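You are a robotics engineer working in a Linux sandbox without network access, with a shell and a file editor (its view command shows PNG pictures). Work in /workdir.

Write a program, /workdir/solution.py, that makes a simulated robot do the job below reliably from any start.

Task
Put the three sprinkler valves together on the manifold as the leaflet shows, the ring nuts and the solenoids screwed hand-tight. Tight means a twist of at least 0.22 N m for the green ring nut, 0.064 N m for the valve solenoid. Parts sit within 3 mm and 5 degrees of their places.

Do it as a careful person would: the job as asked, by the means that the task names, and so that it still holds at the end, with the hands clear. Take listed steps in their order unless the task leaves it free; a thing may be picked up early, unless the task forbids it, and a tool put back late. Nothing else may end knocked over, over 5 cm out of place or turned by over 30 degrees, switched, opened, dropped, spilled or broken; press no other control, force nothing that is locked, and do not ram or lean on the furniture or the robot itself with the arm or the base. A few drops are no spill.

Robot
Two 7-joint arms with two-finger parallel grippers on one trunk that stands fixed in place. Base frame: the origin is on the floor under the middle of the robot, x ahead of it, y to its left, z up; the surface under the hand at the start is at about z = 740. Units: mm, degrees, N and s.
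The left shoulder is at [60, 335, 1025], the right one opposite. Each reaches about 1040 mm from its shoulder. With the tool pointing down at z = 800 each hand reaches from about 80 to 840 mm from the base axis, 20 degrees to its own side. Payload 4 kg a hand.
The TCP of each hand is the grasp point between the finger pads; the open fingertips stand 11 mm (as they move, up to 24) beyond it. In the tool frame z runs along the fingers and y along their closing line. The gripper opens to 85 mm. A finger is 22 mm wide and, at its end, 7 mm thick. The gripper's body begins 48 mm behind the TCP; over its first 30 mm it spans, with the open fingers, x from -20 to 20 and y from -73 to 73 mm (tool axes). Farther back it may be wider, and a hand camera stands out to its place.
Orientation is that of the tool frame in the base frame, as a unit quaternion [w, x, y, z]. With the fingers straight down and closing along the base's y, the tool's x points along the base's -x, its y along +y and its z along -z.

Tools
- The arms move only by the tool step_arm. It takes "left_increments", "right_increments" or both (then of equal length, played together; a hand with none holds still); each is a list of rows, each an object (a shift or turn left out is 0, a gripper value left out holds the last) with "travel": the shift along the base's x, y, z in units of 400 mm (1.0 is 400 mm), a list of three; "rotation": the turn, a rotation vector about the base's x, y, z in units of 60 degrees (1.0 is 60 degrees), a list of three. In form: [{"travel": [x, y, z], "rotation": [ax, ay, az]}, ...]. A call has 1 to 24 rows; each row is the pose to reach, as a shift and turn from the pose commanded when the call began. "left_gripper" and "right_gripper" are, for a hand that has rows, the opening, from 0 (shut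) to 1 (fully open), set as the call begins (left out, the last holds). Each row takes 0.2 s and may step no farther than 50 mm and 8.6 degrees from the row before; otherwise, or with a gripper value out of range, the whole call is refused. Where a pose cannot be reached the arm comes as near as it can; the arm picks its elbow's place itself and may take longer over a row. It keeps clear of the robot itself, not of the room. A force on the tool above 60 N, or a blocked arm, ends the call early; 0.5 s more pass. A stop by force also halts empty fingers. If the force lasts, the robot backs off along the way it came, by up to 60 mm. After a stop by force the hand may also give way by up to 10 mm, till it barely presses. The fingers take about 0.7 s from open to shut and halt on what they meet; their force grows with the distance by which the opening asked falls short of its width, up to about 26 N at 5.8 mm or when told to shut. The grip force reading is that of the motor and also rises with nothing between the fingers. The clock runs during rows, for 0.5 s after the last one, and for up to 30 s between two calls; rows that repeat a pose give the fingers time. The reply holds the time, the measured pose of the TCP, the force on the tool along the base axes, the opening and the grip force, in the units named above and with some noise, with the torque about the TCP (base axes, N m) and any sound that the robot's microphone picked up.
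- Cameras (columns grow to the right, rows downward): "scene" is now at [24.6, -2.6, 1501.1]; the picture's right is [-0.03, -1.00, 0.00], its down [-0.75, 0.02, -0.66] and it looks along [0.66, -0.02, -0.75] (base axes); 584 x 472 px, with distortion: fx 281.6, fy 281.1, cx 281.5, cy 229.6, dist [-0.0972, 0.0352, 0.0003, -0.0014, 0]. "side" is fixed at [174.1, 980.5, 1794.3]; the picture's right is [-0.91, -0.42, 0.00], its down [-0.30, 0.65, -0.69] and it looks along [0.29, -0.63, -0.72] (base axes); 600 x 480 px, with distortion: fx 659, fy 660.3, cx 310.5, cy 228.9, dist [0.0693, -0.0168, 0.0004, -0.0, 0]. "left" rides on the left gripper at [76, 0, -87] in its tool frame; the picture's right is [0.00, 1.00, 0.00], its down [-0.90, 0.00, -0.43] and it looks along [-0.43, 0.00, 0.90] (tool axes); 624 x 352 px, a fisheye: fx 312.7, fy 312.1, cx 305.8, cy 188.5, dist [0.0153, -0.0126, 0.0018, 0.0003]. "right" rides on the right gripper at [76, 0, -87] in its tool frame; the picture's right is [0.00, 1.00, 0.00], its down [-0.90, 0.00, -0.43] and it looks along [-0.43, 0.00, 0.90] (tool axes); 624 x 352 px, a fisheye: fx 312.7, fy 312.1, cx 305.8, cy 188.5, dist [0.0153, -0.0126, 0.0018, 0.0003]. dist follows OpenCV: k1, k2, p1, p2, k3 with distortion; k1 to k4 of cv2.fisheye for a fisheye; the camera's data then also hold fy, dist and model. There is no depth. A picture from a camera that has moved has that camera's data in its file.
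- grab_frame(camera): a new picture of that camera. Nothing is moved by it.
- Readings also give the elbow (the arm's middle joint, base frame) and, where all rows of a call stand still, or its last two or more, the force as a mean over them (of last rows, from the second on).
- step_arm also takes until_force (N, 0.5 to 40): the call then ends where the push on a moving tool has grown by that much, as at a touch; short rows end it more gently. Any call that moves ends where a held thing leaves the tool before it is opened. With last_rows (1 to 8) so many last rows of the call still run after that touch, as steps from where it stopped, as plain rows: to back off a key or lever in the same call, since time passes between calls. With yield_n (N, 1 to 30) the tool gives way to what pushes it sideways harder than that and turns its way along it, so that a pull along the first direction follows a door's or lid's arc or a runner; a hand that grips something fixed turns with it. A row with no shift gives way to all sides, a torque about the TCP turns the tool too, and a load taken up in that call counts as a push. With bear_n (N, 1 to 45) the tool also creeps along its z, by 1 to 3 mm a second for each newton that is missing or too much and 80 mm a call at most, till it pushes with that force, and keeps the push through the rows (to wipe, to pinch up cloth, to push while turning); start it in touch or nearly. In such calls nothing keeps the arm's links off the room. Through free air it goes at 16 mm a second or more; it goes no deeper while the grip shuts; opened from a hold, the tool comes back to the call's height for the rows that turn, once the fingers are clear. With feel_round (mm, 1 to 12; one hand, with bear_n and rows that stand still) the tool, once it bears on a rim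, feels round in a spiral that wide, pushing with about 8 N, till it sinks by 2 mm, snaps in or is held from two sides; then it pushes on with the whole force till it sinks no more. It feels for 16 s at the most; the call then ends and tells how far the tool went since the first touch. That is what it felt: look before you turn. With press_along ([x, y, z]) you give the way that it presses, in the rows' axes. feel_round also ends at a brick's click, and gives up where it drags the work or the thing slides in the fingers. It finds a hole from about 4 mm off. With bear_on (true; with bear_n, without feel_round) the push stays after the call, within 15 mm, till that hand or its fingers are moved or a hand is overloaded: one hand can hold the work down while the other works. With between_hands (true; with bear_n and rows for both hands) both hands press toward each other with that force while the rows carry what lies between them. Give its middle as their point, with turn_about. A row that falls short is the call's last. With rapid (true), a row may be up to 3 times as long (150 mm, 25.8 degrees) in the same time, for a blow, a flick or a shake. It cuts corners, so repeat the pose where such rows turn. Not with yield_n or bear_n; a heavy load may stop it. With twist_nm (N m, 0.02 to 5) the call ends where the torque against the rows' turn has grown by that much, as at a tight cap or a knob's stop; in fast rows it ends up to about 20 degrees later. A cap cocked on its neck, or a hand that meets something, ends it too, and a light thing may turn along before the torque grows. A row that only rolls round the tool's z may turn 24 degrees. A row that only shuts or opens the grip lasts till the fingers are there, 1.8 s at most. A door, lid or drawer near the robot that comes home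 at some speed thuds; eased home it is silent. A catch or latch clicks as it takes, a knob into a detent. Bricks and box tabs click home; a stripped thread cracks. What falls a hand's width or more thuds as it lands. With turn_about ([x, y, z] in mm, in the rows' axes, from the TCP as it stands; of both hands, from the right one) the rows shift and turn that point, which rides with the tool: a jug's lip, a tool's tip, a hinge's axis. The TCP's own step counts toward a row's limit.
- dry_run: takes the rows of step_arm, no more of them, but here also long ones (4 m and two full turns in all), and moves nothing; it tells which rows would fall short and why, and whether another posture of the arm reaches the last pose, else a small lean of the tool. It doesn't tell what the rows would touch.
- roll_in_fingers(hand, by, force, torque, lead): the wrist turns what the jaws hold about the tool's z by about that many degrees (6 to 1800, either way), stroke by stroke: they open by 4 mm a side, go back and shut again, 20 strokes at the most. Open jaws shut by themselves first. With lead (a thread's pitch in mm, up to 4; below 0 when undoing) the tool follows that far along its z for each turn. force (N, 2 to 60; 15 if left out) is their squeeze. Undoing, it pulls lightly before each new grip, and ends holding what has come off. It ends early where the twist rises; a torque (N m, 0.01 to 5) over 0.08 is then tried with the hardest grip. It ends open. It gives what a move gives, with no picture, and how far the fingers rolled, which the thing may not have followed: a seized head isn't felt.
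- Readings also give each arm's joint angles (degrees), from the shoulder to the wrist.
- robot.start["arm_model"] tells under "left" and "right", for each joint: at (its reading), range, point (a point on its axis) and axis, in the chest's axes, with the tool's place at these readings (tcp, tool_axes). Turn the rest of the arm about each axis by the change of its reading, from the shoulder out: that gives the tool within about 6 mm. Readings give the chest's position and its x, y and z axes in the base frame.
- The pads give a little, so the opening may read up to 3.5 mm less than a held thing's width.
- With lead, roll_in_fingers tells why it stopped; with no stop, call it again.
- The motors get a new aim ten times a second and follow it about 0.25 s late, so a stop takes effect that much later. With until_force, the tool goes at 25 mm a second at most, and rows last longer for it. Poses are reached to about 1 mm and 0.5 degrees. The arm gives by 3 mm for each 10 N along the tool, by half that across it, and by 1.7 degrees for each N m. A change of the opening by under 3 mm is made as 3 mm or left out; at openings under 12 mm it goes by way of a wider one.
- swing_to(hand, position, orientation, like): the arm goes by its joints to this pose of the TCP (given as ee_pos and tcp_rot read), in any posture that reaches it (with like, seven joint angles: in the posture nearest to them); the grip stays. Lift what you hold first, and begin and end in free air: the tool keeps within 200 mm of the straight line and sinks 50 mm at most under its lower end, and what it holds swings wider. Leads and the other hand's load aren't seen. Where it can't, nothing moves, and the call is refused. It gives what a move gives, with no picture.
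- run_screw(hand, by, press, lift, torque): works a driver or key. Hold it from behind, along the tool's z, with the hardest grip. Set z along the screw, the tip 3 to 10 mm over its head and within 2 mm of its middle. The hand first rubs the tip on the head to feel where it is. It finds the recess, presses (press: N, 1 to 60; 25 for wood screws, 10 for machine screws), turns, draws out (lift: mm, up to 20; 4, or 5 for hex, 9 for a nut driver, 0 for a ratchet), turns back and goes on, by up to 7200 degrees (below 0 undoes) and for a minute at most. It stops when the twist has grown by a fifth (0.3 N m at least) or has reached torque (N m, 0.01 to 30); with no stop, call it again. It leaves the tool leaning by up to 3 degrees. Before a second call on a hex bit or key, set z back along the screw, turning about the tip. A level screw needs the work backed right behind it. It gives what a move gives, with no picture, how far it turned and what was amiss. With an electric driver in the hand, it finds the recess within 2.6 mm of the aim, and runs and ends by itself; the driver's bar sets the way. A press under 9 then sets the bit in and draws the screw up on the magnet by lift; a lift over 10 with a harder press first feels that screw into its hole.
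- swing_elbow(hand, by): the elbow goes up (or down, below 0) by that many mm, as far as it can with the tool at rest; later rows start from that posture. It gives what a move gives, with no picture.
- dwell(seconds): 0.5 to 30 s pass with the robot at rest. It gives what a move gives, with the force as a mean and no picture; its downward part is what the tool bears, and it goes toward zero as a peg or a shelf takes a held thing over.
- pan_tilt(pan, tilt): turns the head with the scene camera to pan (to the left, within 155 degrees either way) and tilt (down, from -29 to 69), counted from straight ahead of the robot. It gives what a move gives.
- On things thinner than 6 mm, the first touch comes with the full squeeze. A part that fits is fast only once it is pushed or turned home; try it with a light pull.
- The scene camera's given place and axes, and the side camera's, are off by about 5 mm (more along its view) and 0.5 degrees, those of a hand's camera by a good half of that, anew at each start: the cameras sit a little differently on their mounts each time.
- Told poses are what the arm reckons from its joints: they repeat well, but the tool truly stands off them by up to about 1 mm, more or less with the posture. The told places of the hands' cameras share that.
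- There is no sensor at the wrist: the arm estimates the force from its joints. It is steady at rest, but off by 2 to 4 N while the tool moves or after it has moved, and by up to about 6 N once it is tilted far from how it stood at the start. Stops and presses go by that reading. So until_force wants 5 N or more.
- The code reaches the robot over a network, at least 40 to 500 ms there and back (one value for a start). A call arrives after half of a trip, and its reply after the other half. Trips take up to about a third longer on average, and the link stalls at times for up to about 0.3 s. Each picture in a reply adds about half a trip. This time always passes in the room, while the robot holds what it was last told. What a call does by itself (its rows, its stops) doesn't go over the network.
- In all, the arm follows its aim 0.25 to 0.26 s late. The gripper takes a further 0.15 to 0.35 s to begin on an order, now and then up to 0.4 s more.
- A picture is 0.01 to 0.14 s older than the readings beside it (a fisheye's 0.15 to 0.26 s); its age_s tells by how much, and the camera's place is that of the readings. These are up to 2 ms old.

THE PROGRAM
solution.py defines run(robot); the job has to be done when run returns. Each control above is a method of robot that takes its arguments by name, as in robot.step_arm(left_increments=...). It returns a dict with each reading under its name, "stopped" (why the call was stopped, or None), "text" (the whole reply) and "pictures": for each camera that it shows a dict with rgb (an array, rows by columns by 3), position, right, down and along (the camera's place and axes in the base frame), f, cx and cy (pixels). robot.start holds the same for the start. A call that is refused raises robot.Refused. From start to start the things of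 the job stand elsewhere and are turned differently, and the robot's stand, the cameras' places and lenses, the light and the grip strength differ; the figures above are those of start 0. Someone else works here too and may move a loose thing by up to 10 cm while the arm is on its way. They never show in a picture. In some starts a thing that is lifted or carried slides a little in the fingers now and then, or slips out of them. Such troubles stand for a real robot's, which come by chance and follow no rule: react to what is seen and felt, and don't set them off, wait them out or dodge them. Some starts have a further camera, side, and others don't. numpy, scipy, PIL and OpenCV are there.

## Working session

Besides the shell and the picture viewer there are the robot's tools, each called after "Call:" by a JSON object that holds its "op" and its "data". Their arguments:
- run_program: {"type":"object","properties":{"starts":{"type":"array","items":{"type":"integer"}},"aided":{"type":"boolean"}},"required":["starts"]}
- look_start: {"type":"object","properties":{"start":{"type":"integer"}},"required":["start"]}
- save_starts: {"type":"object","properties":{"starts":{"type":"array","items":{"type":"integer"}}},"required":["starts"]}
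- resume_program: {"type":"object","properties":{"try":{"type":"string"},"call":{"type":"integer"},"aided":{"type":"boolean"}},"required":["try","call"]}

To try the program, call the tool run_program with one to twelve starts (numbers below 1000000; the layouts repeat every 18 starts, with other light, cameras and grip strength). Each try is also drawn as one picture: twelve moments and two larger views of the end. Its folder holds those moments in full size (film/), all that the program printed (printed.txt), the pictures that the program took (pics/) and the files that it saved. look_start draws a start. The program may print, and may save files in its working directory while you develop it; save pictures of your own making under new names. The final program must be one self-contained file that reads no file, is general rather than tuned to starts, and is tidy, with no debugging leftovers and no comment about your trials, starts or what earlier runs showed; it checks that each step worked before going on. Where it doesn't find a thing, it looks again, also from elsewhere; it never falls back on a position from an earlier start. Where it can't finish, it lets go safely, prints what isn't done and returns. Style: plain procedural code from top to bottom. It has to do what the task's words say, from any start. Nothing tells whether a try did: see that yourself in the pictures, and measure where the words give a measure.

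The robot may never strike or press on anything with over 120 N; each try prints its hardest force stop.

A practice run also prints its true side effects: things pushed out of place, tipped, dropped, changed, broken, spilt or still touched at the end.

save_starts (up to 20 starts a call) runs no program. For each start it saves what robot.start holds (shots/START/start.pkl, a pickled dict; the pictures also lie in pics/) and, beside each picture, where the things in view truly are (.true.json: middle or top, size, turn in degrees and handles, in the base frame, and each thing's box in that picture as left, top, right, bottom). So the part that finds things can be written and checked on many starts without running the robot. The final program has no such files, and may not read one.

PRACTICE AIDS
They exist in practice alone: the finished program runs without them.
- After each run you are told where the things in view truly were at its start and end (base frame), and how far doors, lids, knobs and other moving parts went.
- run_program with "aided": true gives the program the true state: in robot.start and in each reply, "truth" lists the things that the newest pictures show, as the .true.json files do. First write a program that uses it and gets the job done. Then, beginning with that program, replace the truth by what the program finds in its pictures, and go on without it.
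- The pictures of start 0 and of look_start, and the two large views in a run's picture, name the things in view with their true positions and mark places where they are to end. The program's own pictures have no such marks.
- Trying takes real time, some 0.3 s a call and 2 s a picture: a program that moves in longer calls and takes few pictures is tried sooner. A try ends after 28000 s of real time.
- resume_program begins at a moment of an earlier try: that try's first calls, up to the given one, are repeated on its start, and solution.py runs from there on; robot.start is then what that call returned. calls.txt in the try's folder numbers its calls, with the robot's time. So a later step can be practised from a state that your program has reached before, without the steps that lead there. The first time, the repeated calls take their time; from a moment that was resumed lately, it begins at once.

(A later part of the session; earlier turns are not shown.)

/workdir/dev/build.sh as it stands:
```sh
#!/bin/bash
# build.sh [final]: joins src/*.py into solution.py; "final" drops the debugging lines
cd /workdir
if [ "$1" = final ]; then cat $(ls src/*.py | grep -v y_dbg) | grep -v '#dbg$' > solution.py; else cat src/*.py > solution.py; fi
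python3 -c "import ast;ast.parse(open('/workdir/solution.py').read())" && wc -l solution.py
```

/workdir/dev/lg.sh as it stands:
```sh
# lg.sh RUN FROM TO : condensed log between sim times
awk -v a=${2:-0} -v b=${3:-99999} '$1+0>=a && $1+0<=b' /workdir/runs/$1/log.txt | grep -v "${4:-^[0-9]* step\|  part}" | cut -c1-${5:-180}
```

```bash
cd /workdir; bash dev/build.sh; bash dev/lg.sh 023_start76 60 560 '^[0-9]* step\|VIEW\|  part.*\(nut\|sol\|bon\|spr\)' 150 | head -70
```

```text
1642 solution.py
71 holder [365.4 149.6  91.   -1.2  -0.    5.3   0.2  -0.2   1.2] 1.00
76 manifold {at: [518. 150.   0.], yaw: 270.00, fit: 0.82}
76 on valve 0 valve [513.9 244.  795.4] [-4.14 -0.99  0.  ] share 0.62
76 on valve 1 valve [518.1 147.7 795.4] [ 0.13 -2.28  0.  ] share 0.43
76 on valve 2 valve [520.2  53.6 795.4] [ 2.23 -1.35  0.  ] share 0.46
85   guess diaphragm [600.2 394.  753. ] lean 0.00 share 0.92 fit 284.07
85 measured diaphragm [600.2 394.  753. ] lean 0.00 0.00 like 1.07 TRUTH d=[-0.22 -0.01  0.  ] tilt 0
85 GRASP diaphragm left [602.  404.2 781.3 260.   33. ] True cost 0.45 opening 32.10
100 HARNESS the fingers missed the diaphragm
111   guess diaphragm [412.  350.9 753. ] lean 0.00 share 0.93 fit 301.77
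111 measured diaphragm [412.  350.9 753. ] lean 0.00 0.00 like 1.12 TRUTH d=[-1.01  0.09  0.  ] tilt 0
111 GRASP diaphragm left [413.8 340.7 781.3 100.   33. ] True cost 0.31 opening 32.10
128 elbow left [ 247.9  705.  1064.9] 1157.40
146   part diaphragm [753. 499. 753.] 0 1.00 like 0.77 range 430
146   part diaphragm [531.3 386.9 753. ] 0 1.00 like 0.89 range 363
146 TIPPED diaphragm 4 TRUTH d=[  2. -41.  13.] tilt 0
153   guess spring [657.3 325.2 749. ] lean 0.00 share 0.55 fit 117.69
153 measured spring [657.3 325.2 749. ] lean 0.00 0.00 like 1.34 TRUTH d=[ 0.7  -0.18  0.  ] tilt 0
153 GRASP spring left [650.6 336.8 771.8 120.  -45. ] True cost 1.03 opening 37.10
189   part diaphragm [753. 499. 753.] 0 1.00 like 0.77 range 430
189   part diaphragm [531.3 386.9 753. ] 0 1.00 like 0.89 range 363
189   part diaphragm [691.6 439.  753. ] 0 1.00 like 0.86 range 359
189 TIPPED spring 25 TRUTH d=[-53.  61.   9.] tilt 90
198   guess spring [678.2 221.2 749. ] lean 0.00 share 0.58 fit 0.00
198   guess spring [677.8 222.6 748.5] lean 90.00 share 1.00 fit -0.14
205   part diaphragm [531.3 386.9 753. ] 0 1.00 like 0.89 range 363
205   part diaphragm [691.6 439.  753. ] 0 1.00 like 0.86 range 359
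205   part diaphragm [742.4 500.2 753. ] 0 1.00 like 0.73 range 451
205 HARNESS the spring is not where it was seen
215   guess bonnet [341.8  -4.5 756.5] lean 0.00 share 0.76 fit 293.16
215 measured bonnet [341.8  -4.5 756.5] lean 0.00 0.00 like 1.08 TRUTH d=[ 0.2   0.45 -0.5 ] tilt 0
215 GRASP bonnet left [351.8  -4.5 776.6 180.   33. ] True cost 0.43 opening 52.90
252   part diaphragm [531.3 386.9 753. ] 0 1.00 like 0.89 range 363
252   part diaphragm [691.6 439.  753. ] 0 1.00 like 0.86 range 359
252   part diaphragm [742.4 500.2 753. ] 0 1.00 like 0.73 range 451
252 TIPPED bonnet 4 TRUTH d=[-3. -9. 18.] tilt 113
261 elbow left [ 395.   226.3 1258. ] 1310.42
264   guess bonnet [460.7 -55.9 756.5] lean 0.00 share 0.69 fit 0.00
264   guess bonnet [463.  -56.2 758.1] lean 114.00 share 0.29 fit -1.11
264   guess bonnet [453.2 -55.3 756.5] lean 180.00 share 0.31 fit -8.99
273   part diaphragm [531.3 386.9 753. ] 0 1.00 like 0.89 range 363
273   part diaphragm [691.6 439.  753. ] 0 1.00 like 0.86 range 359
273   part diaphragm [742.4 500.2 753. ] 0 1.00 like 0.73 range 451
273 HARNESS the bonnet is not where it was seen
283   guess nut [ 336.8 -228.7  749. ] lean 0.00 share 0.46 fit 678.15
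283 measured nut [ 336.8 -228.7  749. ] lean 0.00 0.00 like 0.85 TRUTH d=[0.22 0.68 0.  ] tilt 0
283 GRASP nut left [ 344.1 -226.   765.2  200.    33. ] True cost 0.43 opening 78.40
302 elbow left [ 425.   220.1 1204.1] 1283.09
310 HARNESS the left hand did not arrive: None
310 SET DOWN nut [ 353.2 -288.1  765.6  330.    33. ] lean 0.00 (558.47, 55.00, 27.92, 91.31, 1259.56)
333   guess nut [ 567.2 -136.1  749. ] lean 0.00 share 0.49 fit 625.43
333 measured nut [ 567.2 -136.1  749. ] lean 0.00 0.00 like 0.81 TRUTH d=[-0.17  0.06  0.  ] tilt 0
333 GRASP nut left [ 559.9 -138.7  765.2   20.    33. ] True cost 0.54 opening 78.40
357 elbow left [  -7.   -85.  1041.9] 1212.81
375   part diaphragm [531.3 386.9 753. ] 0 1.00 like 0.89 range 363
375   part diaphragm [691.6 439.  753. ] 0 1.00 like 0.86 range 359
375   part diaphragm [742.4 500.2 753. ] 0 1.00 like 0.73 range 451
375 TIPPED nut 4 TRUTH d=[ 4. -3. 30.] tilt 90
375   part diaphragm [531.3 386.9 753. ] 0 1.00 like 0.89 range 363
375   part diaphragm [691.6 439.  753. ] 0 1.00 like 0.86 range 359
375   part diaphragm [742.4 500.2 753. ] 0 1.00 like 0.73 range 451
375 ===== build diaphragm 0
375 CHOICE diaphragm [742.4 500.2 753. ] left [742.4 500.2 780.5 195.    0. ] True 0.00
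388   guess diaphragm [748.8 499.8 753. ] lean 0.00 share 0.96 fit 0.00
388   guess diaphragm [752.1 500.1 757. ] lean 45.00 share 0.28 fit 0.00
388   guess diaphragm [748.1 500.1 753.1] lean 131.00 share 0.24 fit 0.00
393   part diaphragm [531.3 386.9 753. ] 0 1.00 like 0.89 range 363
393   part diaphragm [747.8 499.8 753. ] 0 1.00 like 1.09 range 171
393   part diaphragm [691.3 436.3 753. ] 0 1.00 like 0.92 range 368
393 TROUBLE the diaphragm is not where it was seen
```

```bash
cd /workdir; wc -l src/*.py; cat src/a_head.py src/b_vision.py
```

```text
   76 src/a_head.py
  324 src/b_vision.py
  146 src/c_edges.py
  374 src/d_arm.py
  195 src/e_look.py
  315 src/f_job.py
  133 src/g_build.py
   37 src/y_dbg.py
   42 src/z_run.py
 1642 total
"""Builds up the three sprinkler valves on their manifold, in the leaflet's order.

Lengths are in mm, angles in degrees, places in the robot's base frame. A pose of
a hand is [x, y, z, yaw, tilt]: the fingers point down, lean by 'tilt' toward the
heading 'yaw', and close across that heading. A step that fails raises
RuntimeError; the robot then looks again and has another go.
"""
from functools import lru_cache
from itertools import islice

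import cv2
import numpy as np
from scipy.optimize import least_squares
from scipy.spatial.transform import Rotation

UP = np.array([0.0, 0.0, 1.0])
TABLE = 740.0

# How a colour looks beside the red table: (red, green, yellow, brightness).
COLOURS = {
    "table": (1.0, 0.0, 0.0, 0.0),
    "black": (0.1, 0.0, 0.0, -0.45),
    "shade": (0.85, 0.0, 0.0, -0.65),
    "metal": (0.35, 0.0, 0.0, 0.2),
    "grey": (0.0, 0.0, 0.0, 0.4),
    "white": (0.0, 0.0, 0.0, 0.8),
    "green": (0.0, 1.0, 0.1, -0.1),
    "yellow": (0.0, 0.0, 1.0, 0.6),
    "brass": (0.5, 0.0, 0.8, 0.1),
    "wood": (0.2, 0.0, 0.35, 0.6),
}

# A round thing is a stack of rings: (bottom, top, outer radius, inner radius, colour).
SHAPES = {
    "valve": ((0, 1, 14.1, 0, "black"), (0, 10, 19.6, 14, "black"), (0, 21.3, 22, 19.5, "green")),
    "diaphragm": ((0, 8, 11, 0, "white"), (8, 11.5, 18.5, 0, "black"), (11.5, 26, 6, 0, "white")),
    "spring": ((0, 1, 6.4, 0, "shade"), (0, 18, 8.5, 6.3, "metal")),
    "bonnet": ((0, 5.5, 18, 11, "grey"), (5.5, 9.5, 22.5, 11, "grey"), (9.5, 22.5, 16.5, 11, "grey"),
               (19, 22.5, 16.5, 0, "grey"), (22.5, 33, 12.5, 7.9, "grey")),
    "nut": ((0, 18, 29, 23.5, "green"), (13.5, 18, 29, 17.8, "green")),
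    "solenoid": ((0, 8, 6.5, 0, "brass"), (8, 19, 14, 0, "black"), (19, 25.3, 13.4, 0, "black"),
                 (25.3, 36.3, 13.5, 0, "yellow"), (36.3, 42, 13.4, 0, "black"), (42, 47, 6, 0, "black")),
}
STACK = ("diaphragm", "spring", "bonnet", "nut", "solenoid")
# The leans from upright at which a part can lie on the table: first as it is laid out, then after a fall.
RESTS = {"diaphragm": (0, 45, 131), "spring": (0, 90), "bonnet": (0, 114, 180), "nut": (0, 90, 180), "solenoid": (90, 0)}
VALVE_NAMES = ("FRONT", "BACK", "BEDS")

# The height of each thing's foot in a finished valve, and how far above that a threaded one starts.
SEAT = {"valve": TABLE + 44.7, "diaphragm": TABLE + 47, "spring": TABLE + 59, "bonnet": TABLE + 60,
        "nut": TABLE + 56, "solenoid": TABLE + 85}
THREAD = {"nut": {"depth": 7.0, "pitch": 3.0, "twist": 0.35}, "solenoid": {"depth": 4.0, "pitch": 2.0, "twist": 0.16}}

# How a standing part is held: its width, the fingertips' height over its foot, and the opening that leaves it on a valve.
GRIP = {"diaphragm": (12.1, 16.5, 18), "spring": (17.1, 8.5, 26), "bonnet": (32.9, 12.5, 47),
        "nut": (58.4, 4.5, 74), "solenoid": (27.6, 16.0, 44)}
# Where any other part is held: its width there, and how far that is from its foot.
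WAIST = {"diaphragm": (37.0, 9.75), "spring": (17.1, 9.0), "bonnet": (45.0, 7.5), "nut": (58.4, 9.0), "solenoid": (27.6, 27.0)}
# The leans between which a hand can come down to the table.
TABLE_TILTS = (-62.0, 40.0)

# The manifold from its middle valve, with the pipe toward +y; the holder from its middle.
VALVE_PITCH = 95.0
BOARD = ((-150, -66), (150, 94), TABLE + 13)
PIPE = ((-150, 46), (150, 87), TABLE + 52)
HOLDER_SIZE, HOLDER_TOP = (180.0, 50.0), TABLE + 18
HOLES, HOLE_WIDTH = (-60.0, 0.0, 60.0), 17.0

SHOULDER = {"left": np.array([60.0, 335.0, 1025.0]), "right": np.array([60.0, -335.0, 1025.0])}
UPPER_ARM, FOREARM, WRIST = 421.0, 314.0, 309.5
REACH = (258.0, 720.0)
PARK = {"left": (350.0, 570.0, 1040.0), "right": (620.0, -370.0, 1040.0)}
MAP_CORNER, MAP_CELL, MAP_SIZE = np.array([0.0, -700.0]), 2.0, (620, 860)

# The robot, its last readings, and all that it has found out.
world = {}


# ---------------------------------------------------------------- geometry

def unit(v):
    return v / (np.linalg.norm(v, axis=-1, keepdims=True) + 1e-12)


def heading(angle):
    return np.array([np.cos(np.radians(angle)), np.sin(np.radians(angle)), 0.0])


def bearing(v):
    return np.degrees(np.arctan2(v[1], v[0]))


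def wrapped(angle):
    return (angle + 180) % 360 - 180


def angle_between(a, b):
    return np.degrees(np.arccos(np.clip(a @ b, -1, 1)))


def apart(a, b):
    """Distance between two places, seen from above."""
    return np.hypot(a[0] - b[0], a[1] - b[1])


def at_height(place, z):
    return np.array([place[0], place[1], z], float)


def turned(yaw):
    return np.column_stack([heading(yaw), heading(yaw + 90), UP])


def frame_along(axis, toward):
    """Columns x, y, z with z along the axis and x as near to 'toward' as it can be."""
    side = unit(np.cross(axis, toward + np.array([1e-6, 2e-6, 3e-6])))
    return np.column_stack([np.cross(side, axis), side, axis])


def grid(half, step):
    """Level shifts that fill a square."""
    x, y = np.meshgrid(*[np.arange(-half, half + step / 2, step)] * 2, indexing="ij")
    return np.column_stack([x.ravel(), y.ravel(), np.zeros(x.size)])


def length(kind):
    return SHAPES[kind][-1][1]


def radius(kind):
    return max(ring[2] for ring in SHAPES[kind])


def leaning(lean, way):
    return np.cos(np.radians(lean)) * UP + np.sin(np.radians(lean)) * heading(way)


def standing(part):
    return part["axis"][2] > 0.99


def fallen(part):
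    return abs(angle_between(part["axis"], UP) - RESTS[part["kind"]][0]) > 10 and not in_holder(part)


def in_holder(part):
    return part["at"][2] > TABLE + 31


def resting_height(kind, axis):
    """How high a part's middle is over the surface that it lies on."""
    sag = np.hypot(axis[0], axis[1])
    return max(outer * sag - (z - length(kind) / 2) * axis[2]
               for bottom, top, outer, _, _ in SHAPES[kind] for z in (bottom, top))


def ring_at(kind, points):
    """The ring that each point (from the thing's middle, z along it) lies in, or -1."""
    r, z = np.hypot(points[..., 0], points[..., 1]), points[..., 2] + length(kind) / 2
    index = np.full(r.shape, -1)
    for i, (bottom, top, outer, inner, _) in enumerate(SHAPES[kind]):
        index[(z >= bottom) & (z <= top) & (r < outer - 0.05) & (r >= inner + 0.05 * (inner > 0))] = i
    return index


def hull_points(kind, middle, axis):
    """Points on the rims of a part's rings."""
    rims = [outer * heading(angle) + (z - length(kind) / 2) * UP
            for bottom, top, outer, _, _ in SHAPES[kind] for z in (bottom, top) for angle in range(0, 360, 20)]
    return middle + np.array(rims) @ frame_along(axis, heading(45)).T


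# ---------------------------------------------------------------- pictures

def project(view, points):
    q = (points - view["position"]) @ view["axes"].T
    r = np.hypot(q[..., 0], q[..., 1]) + 1e-9
    angle = np.arctan2(r, q[..., 2])
    scale = angle * np.polyval([*view["dist"][3::-1], 1.0], np.minimum(angle, 1.3) ** 2) / r
    return q[..., :2] * scale[..., None] * view["focal"] + view["centre"]


def on_plane(view, pixels, z):
    """Where the rays through these pixels reach the height z."""
    bent = (np.asarray(pixels, float) - view["centre"]) / view["focal"]
    r = np.linalg.norm(bent, axis=-1, keepdims=True) + 1e-9
    angle = r
    for _ in range(4):
        angle = r / np.polyval([*view["dist"][3::-1], 1.0], angle ** 2)
    ray = np.concatenate([bent / r * np.sin(angle), np.cos(angle)], -1) @ view["axes"]
    return view["position"] + ray * (z - view["position"][2]) / np.minimum(ray[..., 2:], -0.05)


def sample(image, pixels):
    """The image at a list, or a table, of pixels; zero outside it."""
    table = (pixels if pixels.ndim == 3 else pixels[None]).astype(np.float32)
    values = cv2.remap(image, table[..., 0], table[..., 1], cv2.INTER_LINEAR)
    return values if pixels.ndim == 3 else values[0]


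def in_sight(view, pixels):
    return sample(view["open"], pixels) > 0.99


def hide(view, mask, points):
    """Clears a mask over the picture where a convex thing shows."""
    ahead = points[unit(points - view["position"]) @ view["axes"][2] > 0.1]
    if len(ahead):
        outline = cv2.convexHull(np.round(project(view, ahead)).astype(np.int32))
        cv2.fillConvexPoly(view[mask], outline, 0)
        cv2.polylines(view[mask], [outline], True, 0, 5)


def table_colour(rgb):
    image = cv2.GaussianBlur(rgb.astype(np.float32), (0, 0), 1.5) + 4
    red, green, blue = np.moveaxis(image, -1, 0)
    return np.median(image[(red > 1.35 * green) & (green < 1.35 * blue) & (red > 40)], axis=0) - 4


def full_gain(colour):
    return np.sum((np.array(COLOURS[colour]) - COLOURS["table"]) ** 2)


def read_colours(view, table):
    """Adds to a view where it shows bare table, and how much better than that each colour explains a pixel."""
    view["smooth"] = cv2.GaussianBlur(view["rgb"].astype(np.float32), (0, 0), 0.7)
    r, g, b = np.moveaxis(np.log(view["smooth"] * np.float32([150, 84, 78] / table) + 5), -1, 0)
    red = np.clip((r - g - 0.13) / 0.25, 0, 1)
    green = np.clip((g - np.maximum(r, b) - 0.03) / 0.15, 0, 1)
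    yellow = np.clip((g - b - 0.12) / 0.55, 0, 1) * (1 - green)
    bare = red * (1 - yellow)
    lighting = (cv2.blur(g * bare, (41, 41)) + 0.02 * np.log(89)) / (cv2.blur(bare, (41, 41)) + 0.02)
    view["look"] = np.dstack([red, green, yellow, np.clip(g - lighting, -0.8, 0.8)]).astype(np.float32)
    misfit = {name: ((view["look"] - np.float32(colour)) ** 2).sum(-1) for name, colour in COLOURS.items()}
    view["gain"] = {name: misfit["table"] - misfit[name] for name in COLOURS}
    view["bare"] = bare.astype(np.float32)


# ---------------------------------------------------------------- finding things by their colours

@lru_cache(maxsize=None)
def appearance(kind, aspect):
    """A part as seen from 'aspect' degrees off its axis: points by colour, the area of each, and a halo round it."""
    step = radius(kind) / 9
    reach = np.hypot(radius(kind), length(kind) / 2) + 7
    across, depth = np.arange(-reach, reach, step), np.arange(reach, -reach, -0.7)
    eye = np.array([np.sin(np.radians(aspect)), 0.0, np.cos(np.radians(aspect))])
    plane = across[:, None, None] * np.cross(heading(90), eye) + across[None, :, None] * heading(90)
    rings = ring_at(kind, plane[:, :, None] + depth[:, None] * eye)
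    first = (rings >= 0).argmax(-1)
    ring = np.take_along_axis(rings, first[..., None], -1)[..., 0]
    surface = plane + depth[first][..., None] * eye
    gap = cv2.distanceTransform((ring < 0).astype(np.uint8), cv2.DIST_L2, 3) * step
    patches = [(SHAPES[kind][i][4], surface[ring == i]) for i in np.unique(ring[ring >= 0])]
    return patches, step * step, plane[(gap > 3.5) & (gap < 7)]


def match_part(view, kind, middle, axis, shifts):
    """Slides a part about by the shifts, and gives it at the place where it explains the picture best."""
    eye = unit(view["position"] - middle)
    patches, area, halo = appearance(kind, int(round(angle_between(eye, axis) / 6)) * 6)
    frame = frame_along(axis, eye)
    slides = project(view, middle + shifts) - project(view, middle)
    gain = 0
    for colour, points in patches:
        pixels = project(view, middle + points @ frame.T) + slides[:, None]
        gain = gain + (sample(view["gain"][colour], pixels) * sample(view["ground"], pixels)).sum(1)
    place = middle + shifts[gain.argmax()]
    inside = project(view, place + np.vstack([points for _, points in patches]) @ frame.T)
    return {"kind": kind, "at": place, "axis": axis, "range": np.linalg.norm(view["position"] - place),
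            "gain": gain.max() * area, "shown": sample(view["ground"], inside).mean(), "bare": sample(view["bare"], inside).mean(),
            "likeness": gain.max() / sum(full_gain(colour) * len(points) for colour, points in patches),
            "halo": project(view, place + halo @ frame.T), "free": 1.0}


def blobs(view):
    """Pixels in the middle of the small things on the table, with each thing's radius."""
    height = view["position"][2] - TABLE
    seam, size = round(1.5 * view["focal"][0] / height), 2 * int(12 * view["focal"][0] / height) + 1
    pits = cv2.morphologyEx(view["gain"]["shade"], cv2.MORPH_TOPHAT, np.ones((size, size), np.uint8)) > 0.4
    bare = ((view["bare"] > 0.5) & ~pits) | (view["ground"] == 0)
    bare = cv2.erode(bare.astype(np.uint8), np.ones((2 * seam + 1, 2 * seam + 1), np.uint8))
    _, label, stats, _ = cv2.connectedComponentsWithStats(bare, connectivity=4)
    holes = stats[:, cv2.CC_STAT_AREA] < (45 * view["focal"][0] / height) ** 2
    depth = cv2.distanceTransform(((label == 0) | holes[label]).astype(np.uint8), cv2.DIST_L2, 5)
    depth = cv2.GaussianBlur(depth, (0, 0), 1.0) - seam
    v, u = np.nonzero((depth > 1.5) & (depth == cv2.dilate(depth, np.ones((size, size), np.uint8))))
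    pixels = np.column_stack([u, v]).astype(float)
    ranges = np.linalg.norm(on_plane(view, pixels, TABLE) - view["position"], axis=1)
    radii = depth[v, u] * ranges / view["focal"][0]
    keep = (radii > 4) & (radii < 36) & (ranges < min(700, 2 * height))
    return zip(pixels[keep], radii[keep])


def rests(kind):
    return RESTS[kind] if kind in world["upset"] else RESTS[kind][:1]


def match_resting(view, kind, pixel, lean):
    """The best match for a part that lies on the table near a pixel, with this lean in any direction."""
    middle = on_plane(view, pixel, TABLE + resting_height(kind, leaning(lean, 0)))
    guesses = [match_part(view, kind, middle, leaning(lean, way), grid(9, 3)) for way in range(0, 360 if lean % 180 else 1, 15)]
    best = max(guesses, key=lambda guess: guess["gain"])
    return match_part(view, kind, best["at"], best["axis"], grid(3, 0.75))


def stands_free(view, part, neighbours):
    """The share of bare table round a part, leaving out where its neighbours show."""
    view["around"] = view["ground"].copy()
    for neighbour in (known for known in neighbours if known is not part):
        hide(view, "around", hull_points(neighbour["kind"], neighbour["at"], neighbour["axis"]))
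    weight = sample(view["around"], part["halo"])
    return np.sum(weight * (sample(view["bare"], part["halo"]) > 0.4)) / max(weight.sum(), 0.5 * len(weight))


def find_parts(view):
    """The loose parts that a picture shows with bare table, or other parts, all round them."""
    found, parts = [], []
    for pixel, size in blobs(view):
        guesses = [match_resting(view, kind, pixel, lean) for kind in STACK for lean in rests(kind)
                   if (0.2 if (kind, lean) == ("nut", 90) else 0.4) < size / radius(kind) < 1.7]
        found += sorted(guesses, key=lambda guess: guess["gain"])[-1:]
    for part in sorted(found, key=lambda part: -part["gain"]):
        whole = part["shown"] > (0.97 if part["kind"] == "spring" else 0.7) - 0.2 * (part["kind"] in world["upset"])
        if part["likeness"] > 0.25 and whole and all(apart(part["at"], known["at"]) > 25 for known in parts):
            parts.append(part)
    neighbours = [part for part in parts if part["likeness"] > 0.4 and stands_free(view, part, []) > 0.75]
    parts = [{**part, "free": stands_free(view, part, neighbours)} for part in parts]
    return [part for part in parts if part["free"] > (0.68 if part["likeness"] > 0.65 and part["kind"] != "spring" else 0.85)]


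def stack_colours(place, count, rays):
    """The colour that each ray first meets on a valve with 'count' parts on it; not a number where it misses."""
    colours, nearest = np.full((len(rays), 4), np.nan), np.full(len(rays), rays.shape[1])
    for kind in ("valve",) + STACK[:count]:
        rings = ring_at(kind, rays - at_height(place, SEAT[kind] + length(kind) / 2))
        first = (rings >= 0).argmax(1)
        ring = rings[np.arange(len(rays)), first]
        shows = (ring >= 0) & (first < nearest)
        colours[shows], nearest[shows] = np.array([COLOURS[shape[4]] for shape in SHAPES[kind]])[ring[shows]], first[shows]
    return colours


def presence(view, place, kind):
    """Near 0 where the valve at a place looks as it does before it gets this part, and near 1 where it has got it."""
    targets = at_height(place, TABLE + 70) + grid(45, 1.5)
    rays = targets[:, None] + unit(targets - view["position"])[:, None] * np.arange(-72, 32, 0.8)[:, None]
    before, after = (stack_colours(place, STACK.index(kind) + more, rays) for more in (0, 1))
    pixels = project(view, targets)
    telling = in_sight(view, pixels) & (np.nansum((after - before) ** 2, axis=1) > 0.1)
    change = (after - before)[telling]
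    return np.sum((sample(view["look"], pixels) - before)[telling] * change) / (np.sum(change ** 2) + 1)


def pattern(name):
    """Patches of colour that the manifold or the holder shows from above: (colour, height, points)."""
    if name == "manifold":
        valves = []
        for valve, count in enumerate(world["built"]):
            colour, z, size = (3 * [("green", 60, 22)] + [("grey", 72, 16)] + 2 * [("green", 72, 24)])[count]
            ring = np.array([(valve - 1) * VALVE_PITCH * heading(0) + size * heading(angle) for angle in range(0, 360, 20)])
            valves.append((colour, TABLE + z, ring[:, :2]))
        return valves + [("white", TABLE + 45, np.array([(x, y) for x in range(-130, 131, 20) for y in (57, 75)])),
                         ("wood", BOARD[2], np.array([(x, y) for x in (-135, -48, 48, 135) for y in (-55, -40, -25)]))]
    top = [(x, y) for x in range(-84, 85, 12) for y in (-19, 19)] + [(x, 0) for x in (-84, -30, 30, 84)]
    around = [(x, y) for x in range(-84, 85, 24) for y in (-34, 34)] + [(x, y) for x in (-99, 99) for y in range(-18, 19, 6)]
    return [("wood", HOLDER_TOP, np.array(top)), ("table", TABLE + 9, np.array(around))]


def from_above(views, colour, places):
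    """How much the views agree, from 0 to 1, that these places have that colour."""
    total, weight = 0.0, 1e-6
    for view in views:
        pixels = project(view, places)
        value = view["bare"] if colour == "table" else np.clip(view["gain"][colour] / full_gain(colour), 0, 1)
        trust = in_sight(view, pixels) * unit(view["position"] - places)[..., 2] ** 6
        total, weight = total + trust * sample(value.astype(np.float32), pixels), weight + trust
    return (total / weight).astype(np.float32)


def find_fixture(views, name, centre, half, cell, yaws):
    """Searches a square for the manifold or the holder; gives its place, its yaw and how well it fits."""
    shifts = grid(half, cell)
    places = (at_height(centre, 0) + shifts).reshape(2 * [int(np.sqrt(len(shifts)))] + [3])
    layers = [(from_above(views, colour, places + z * UP), points) for colour, z, points in pattern(name)]
    best, pad, room = {"fit": -1.0}, int(175 / cell), np.ones(places.shape[:2], np.float32)
    if name == "holder":
        across = (places - world["manifold"]["at"]) @ turned(world["manifold"]["yaw"])
        room[(abs(across[..., 0]) < BOARD[1][0]) & (across[..., 1] > BOARD[0][1]) & (across[..., 1] < BOARD[1][1])] = 0
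    for yaw in yaws:
        score = room
        for layer, points in layers:
            kernel = np.zeros((2 * pad + 1, 2 * pad + 1), np.float32)
            np.add.at(kernel, tuple(np.round(points @ turned(yaw)[:2, :2].T / cell).astype(int).T + pad), 1 / len(points))
            score = score * cv2.filter2D(layer, -1, kernel, borderType=cv2.BORDER_CONSTANT)
        score = cv2.GaussianBlur(score, (0, 0), 1.0)
        fit = max(score.max(), 0.0) ** (1 / len(layers))
        if fit > best["fit"]:
            best = {"at": places.reshape(-1, 3)[score.argmax()], "yaw": yaw, "fit": fit}
    return best
```

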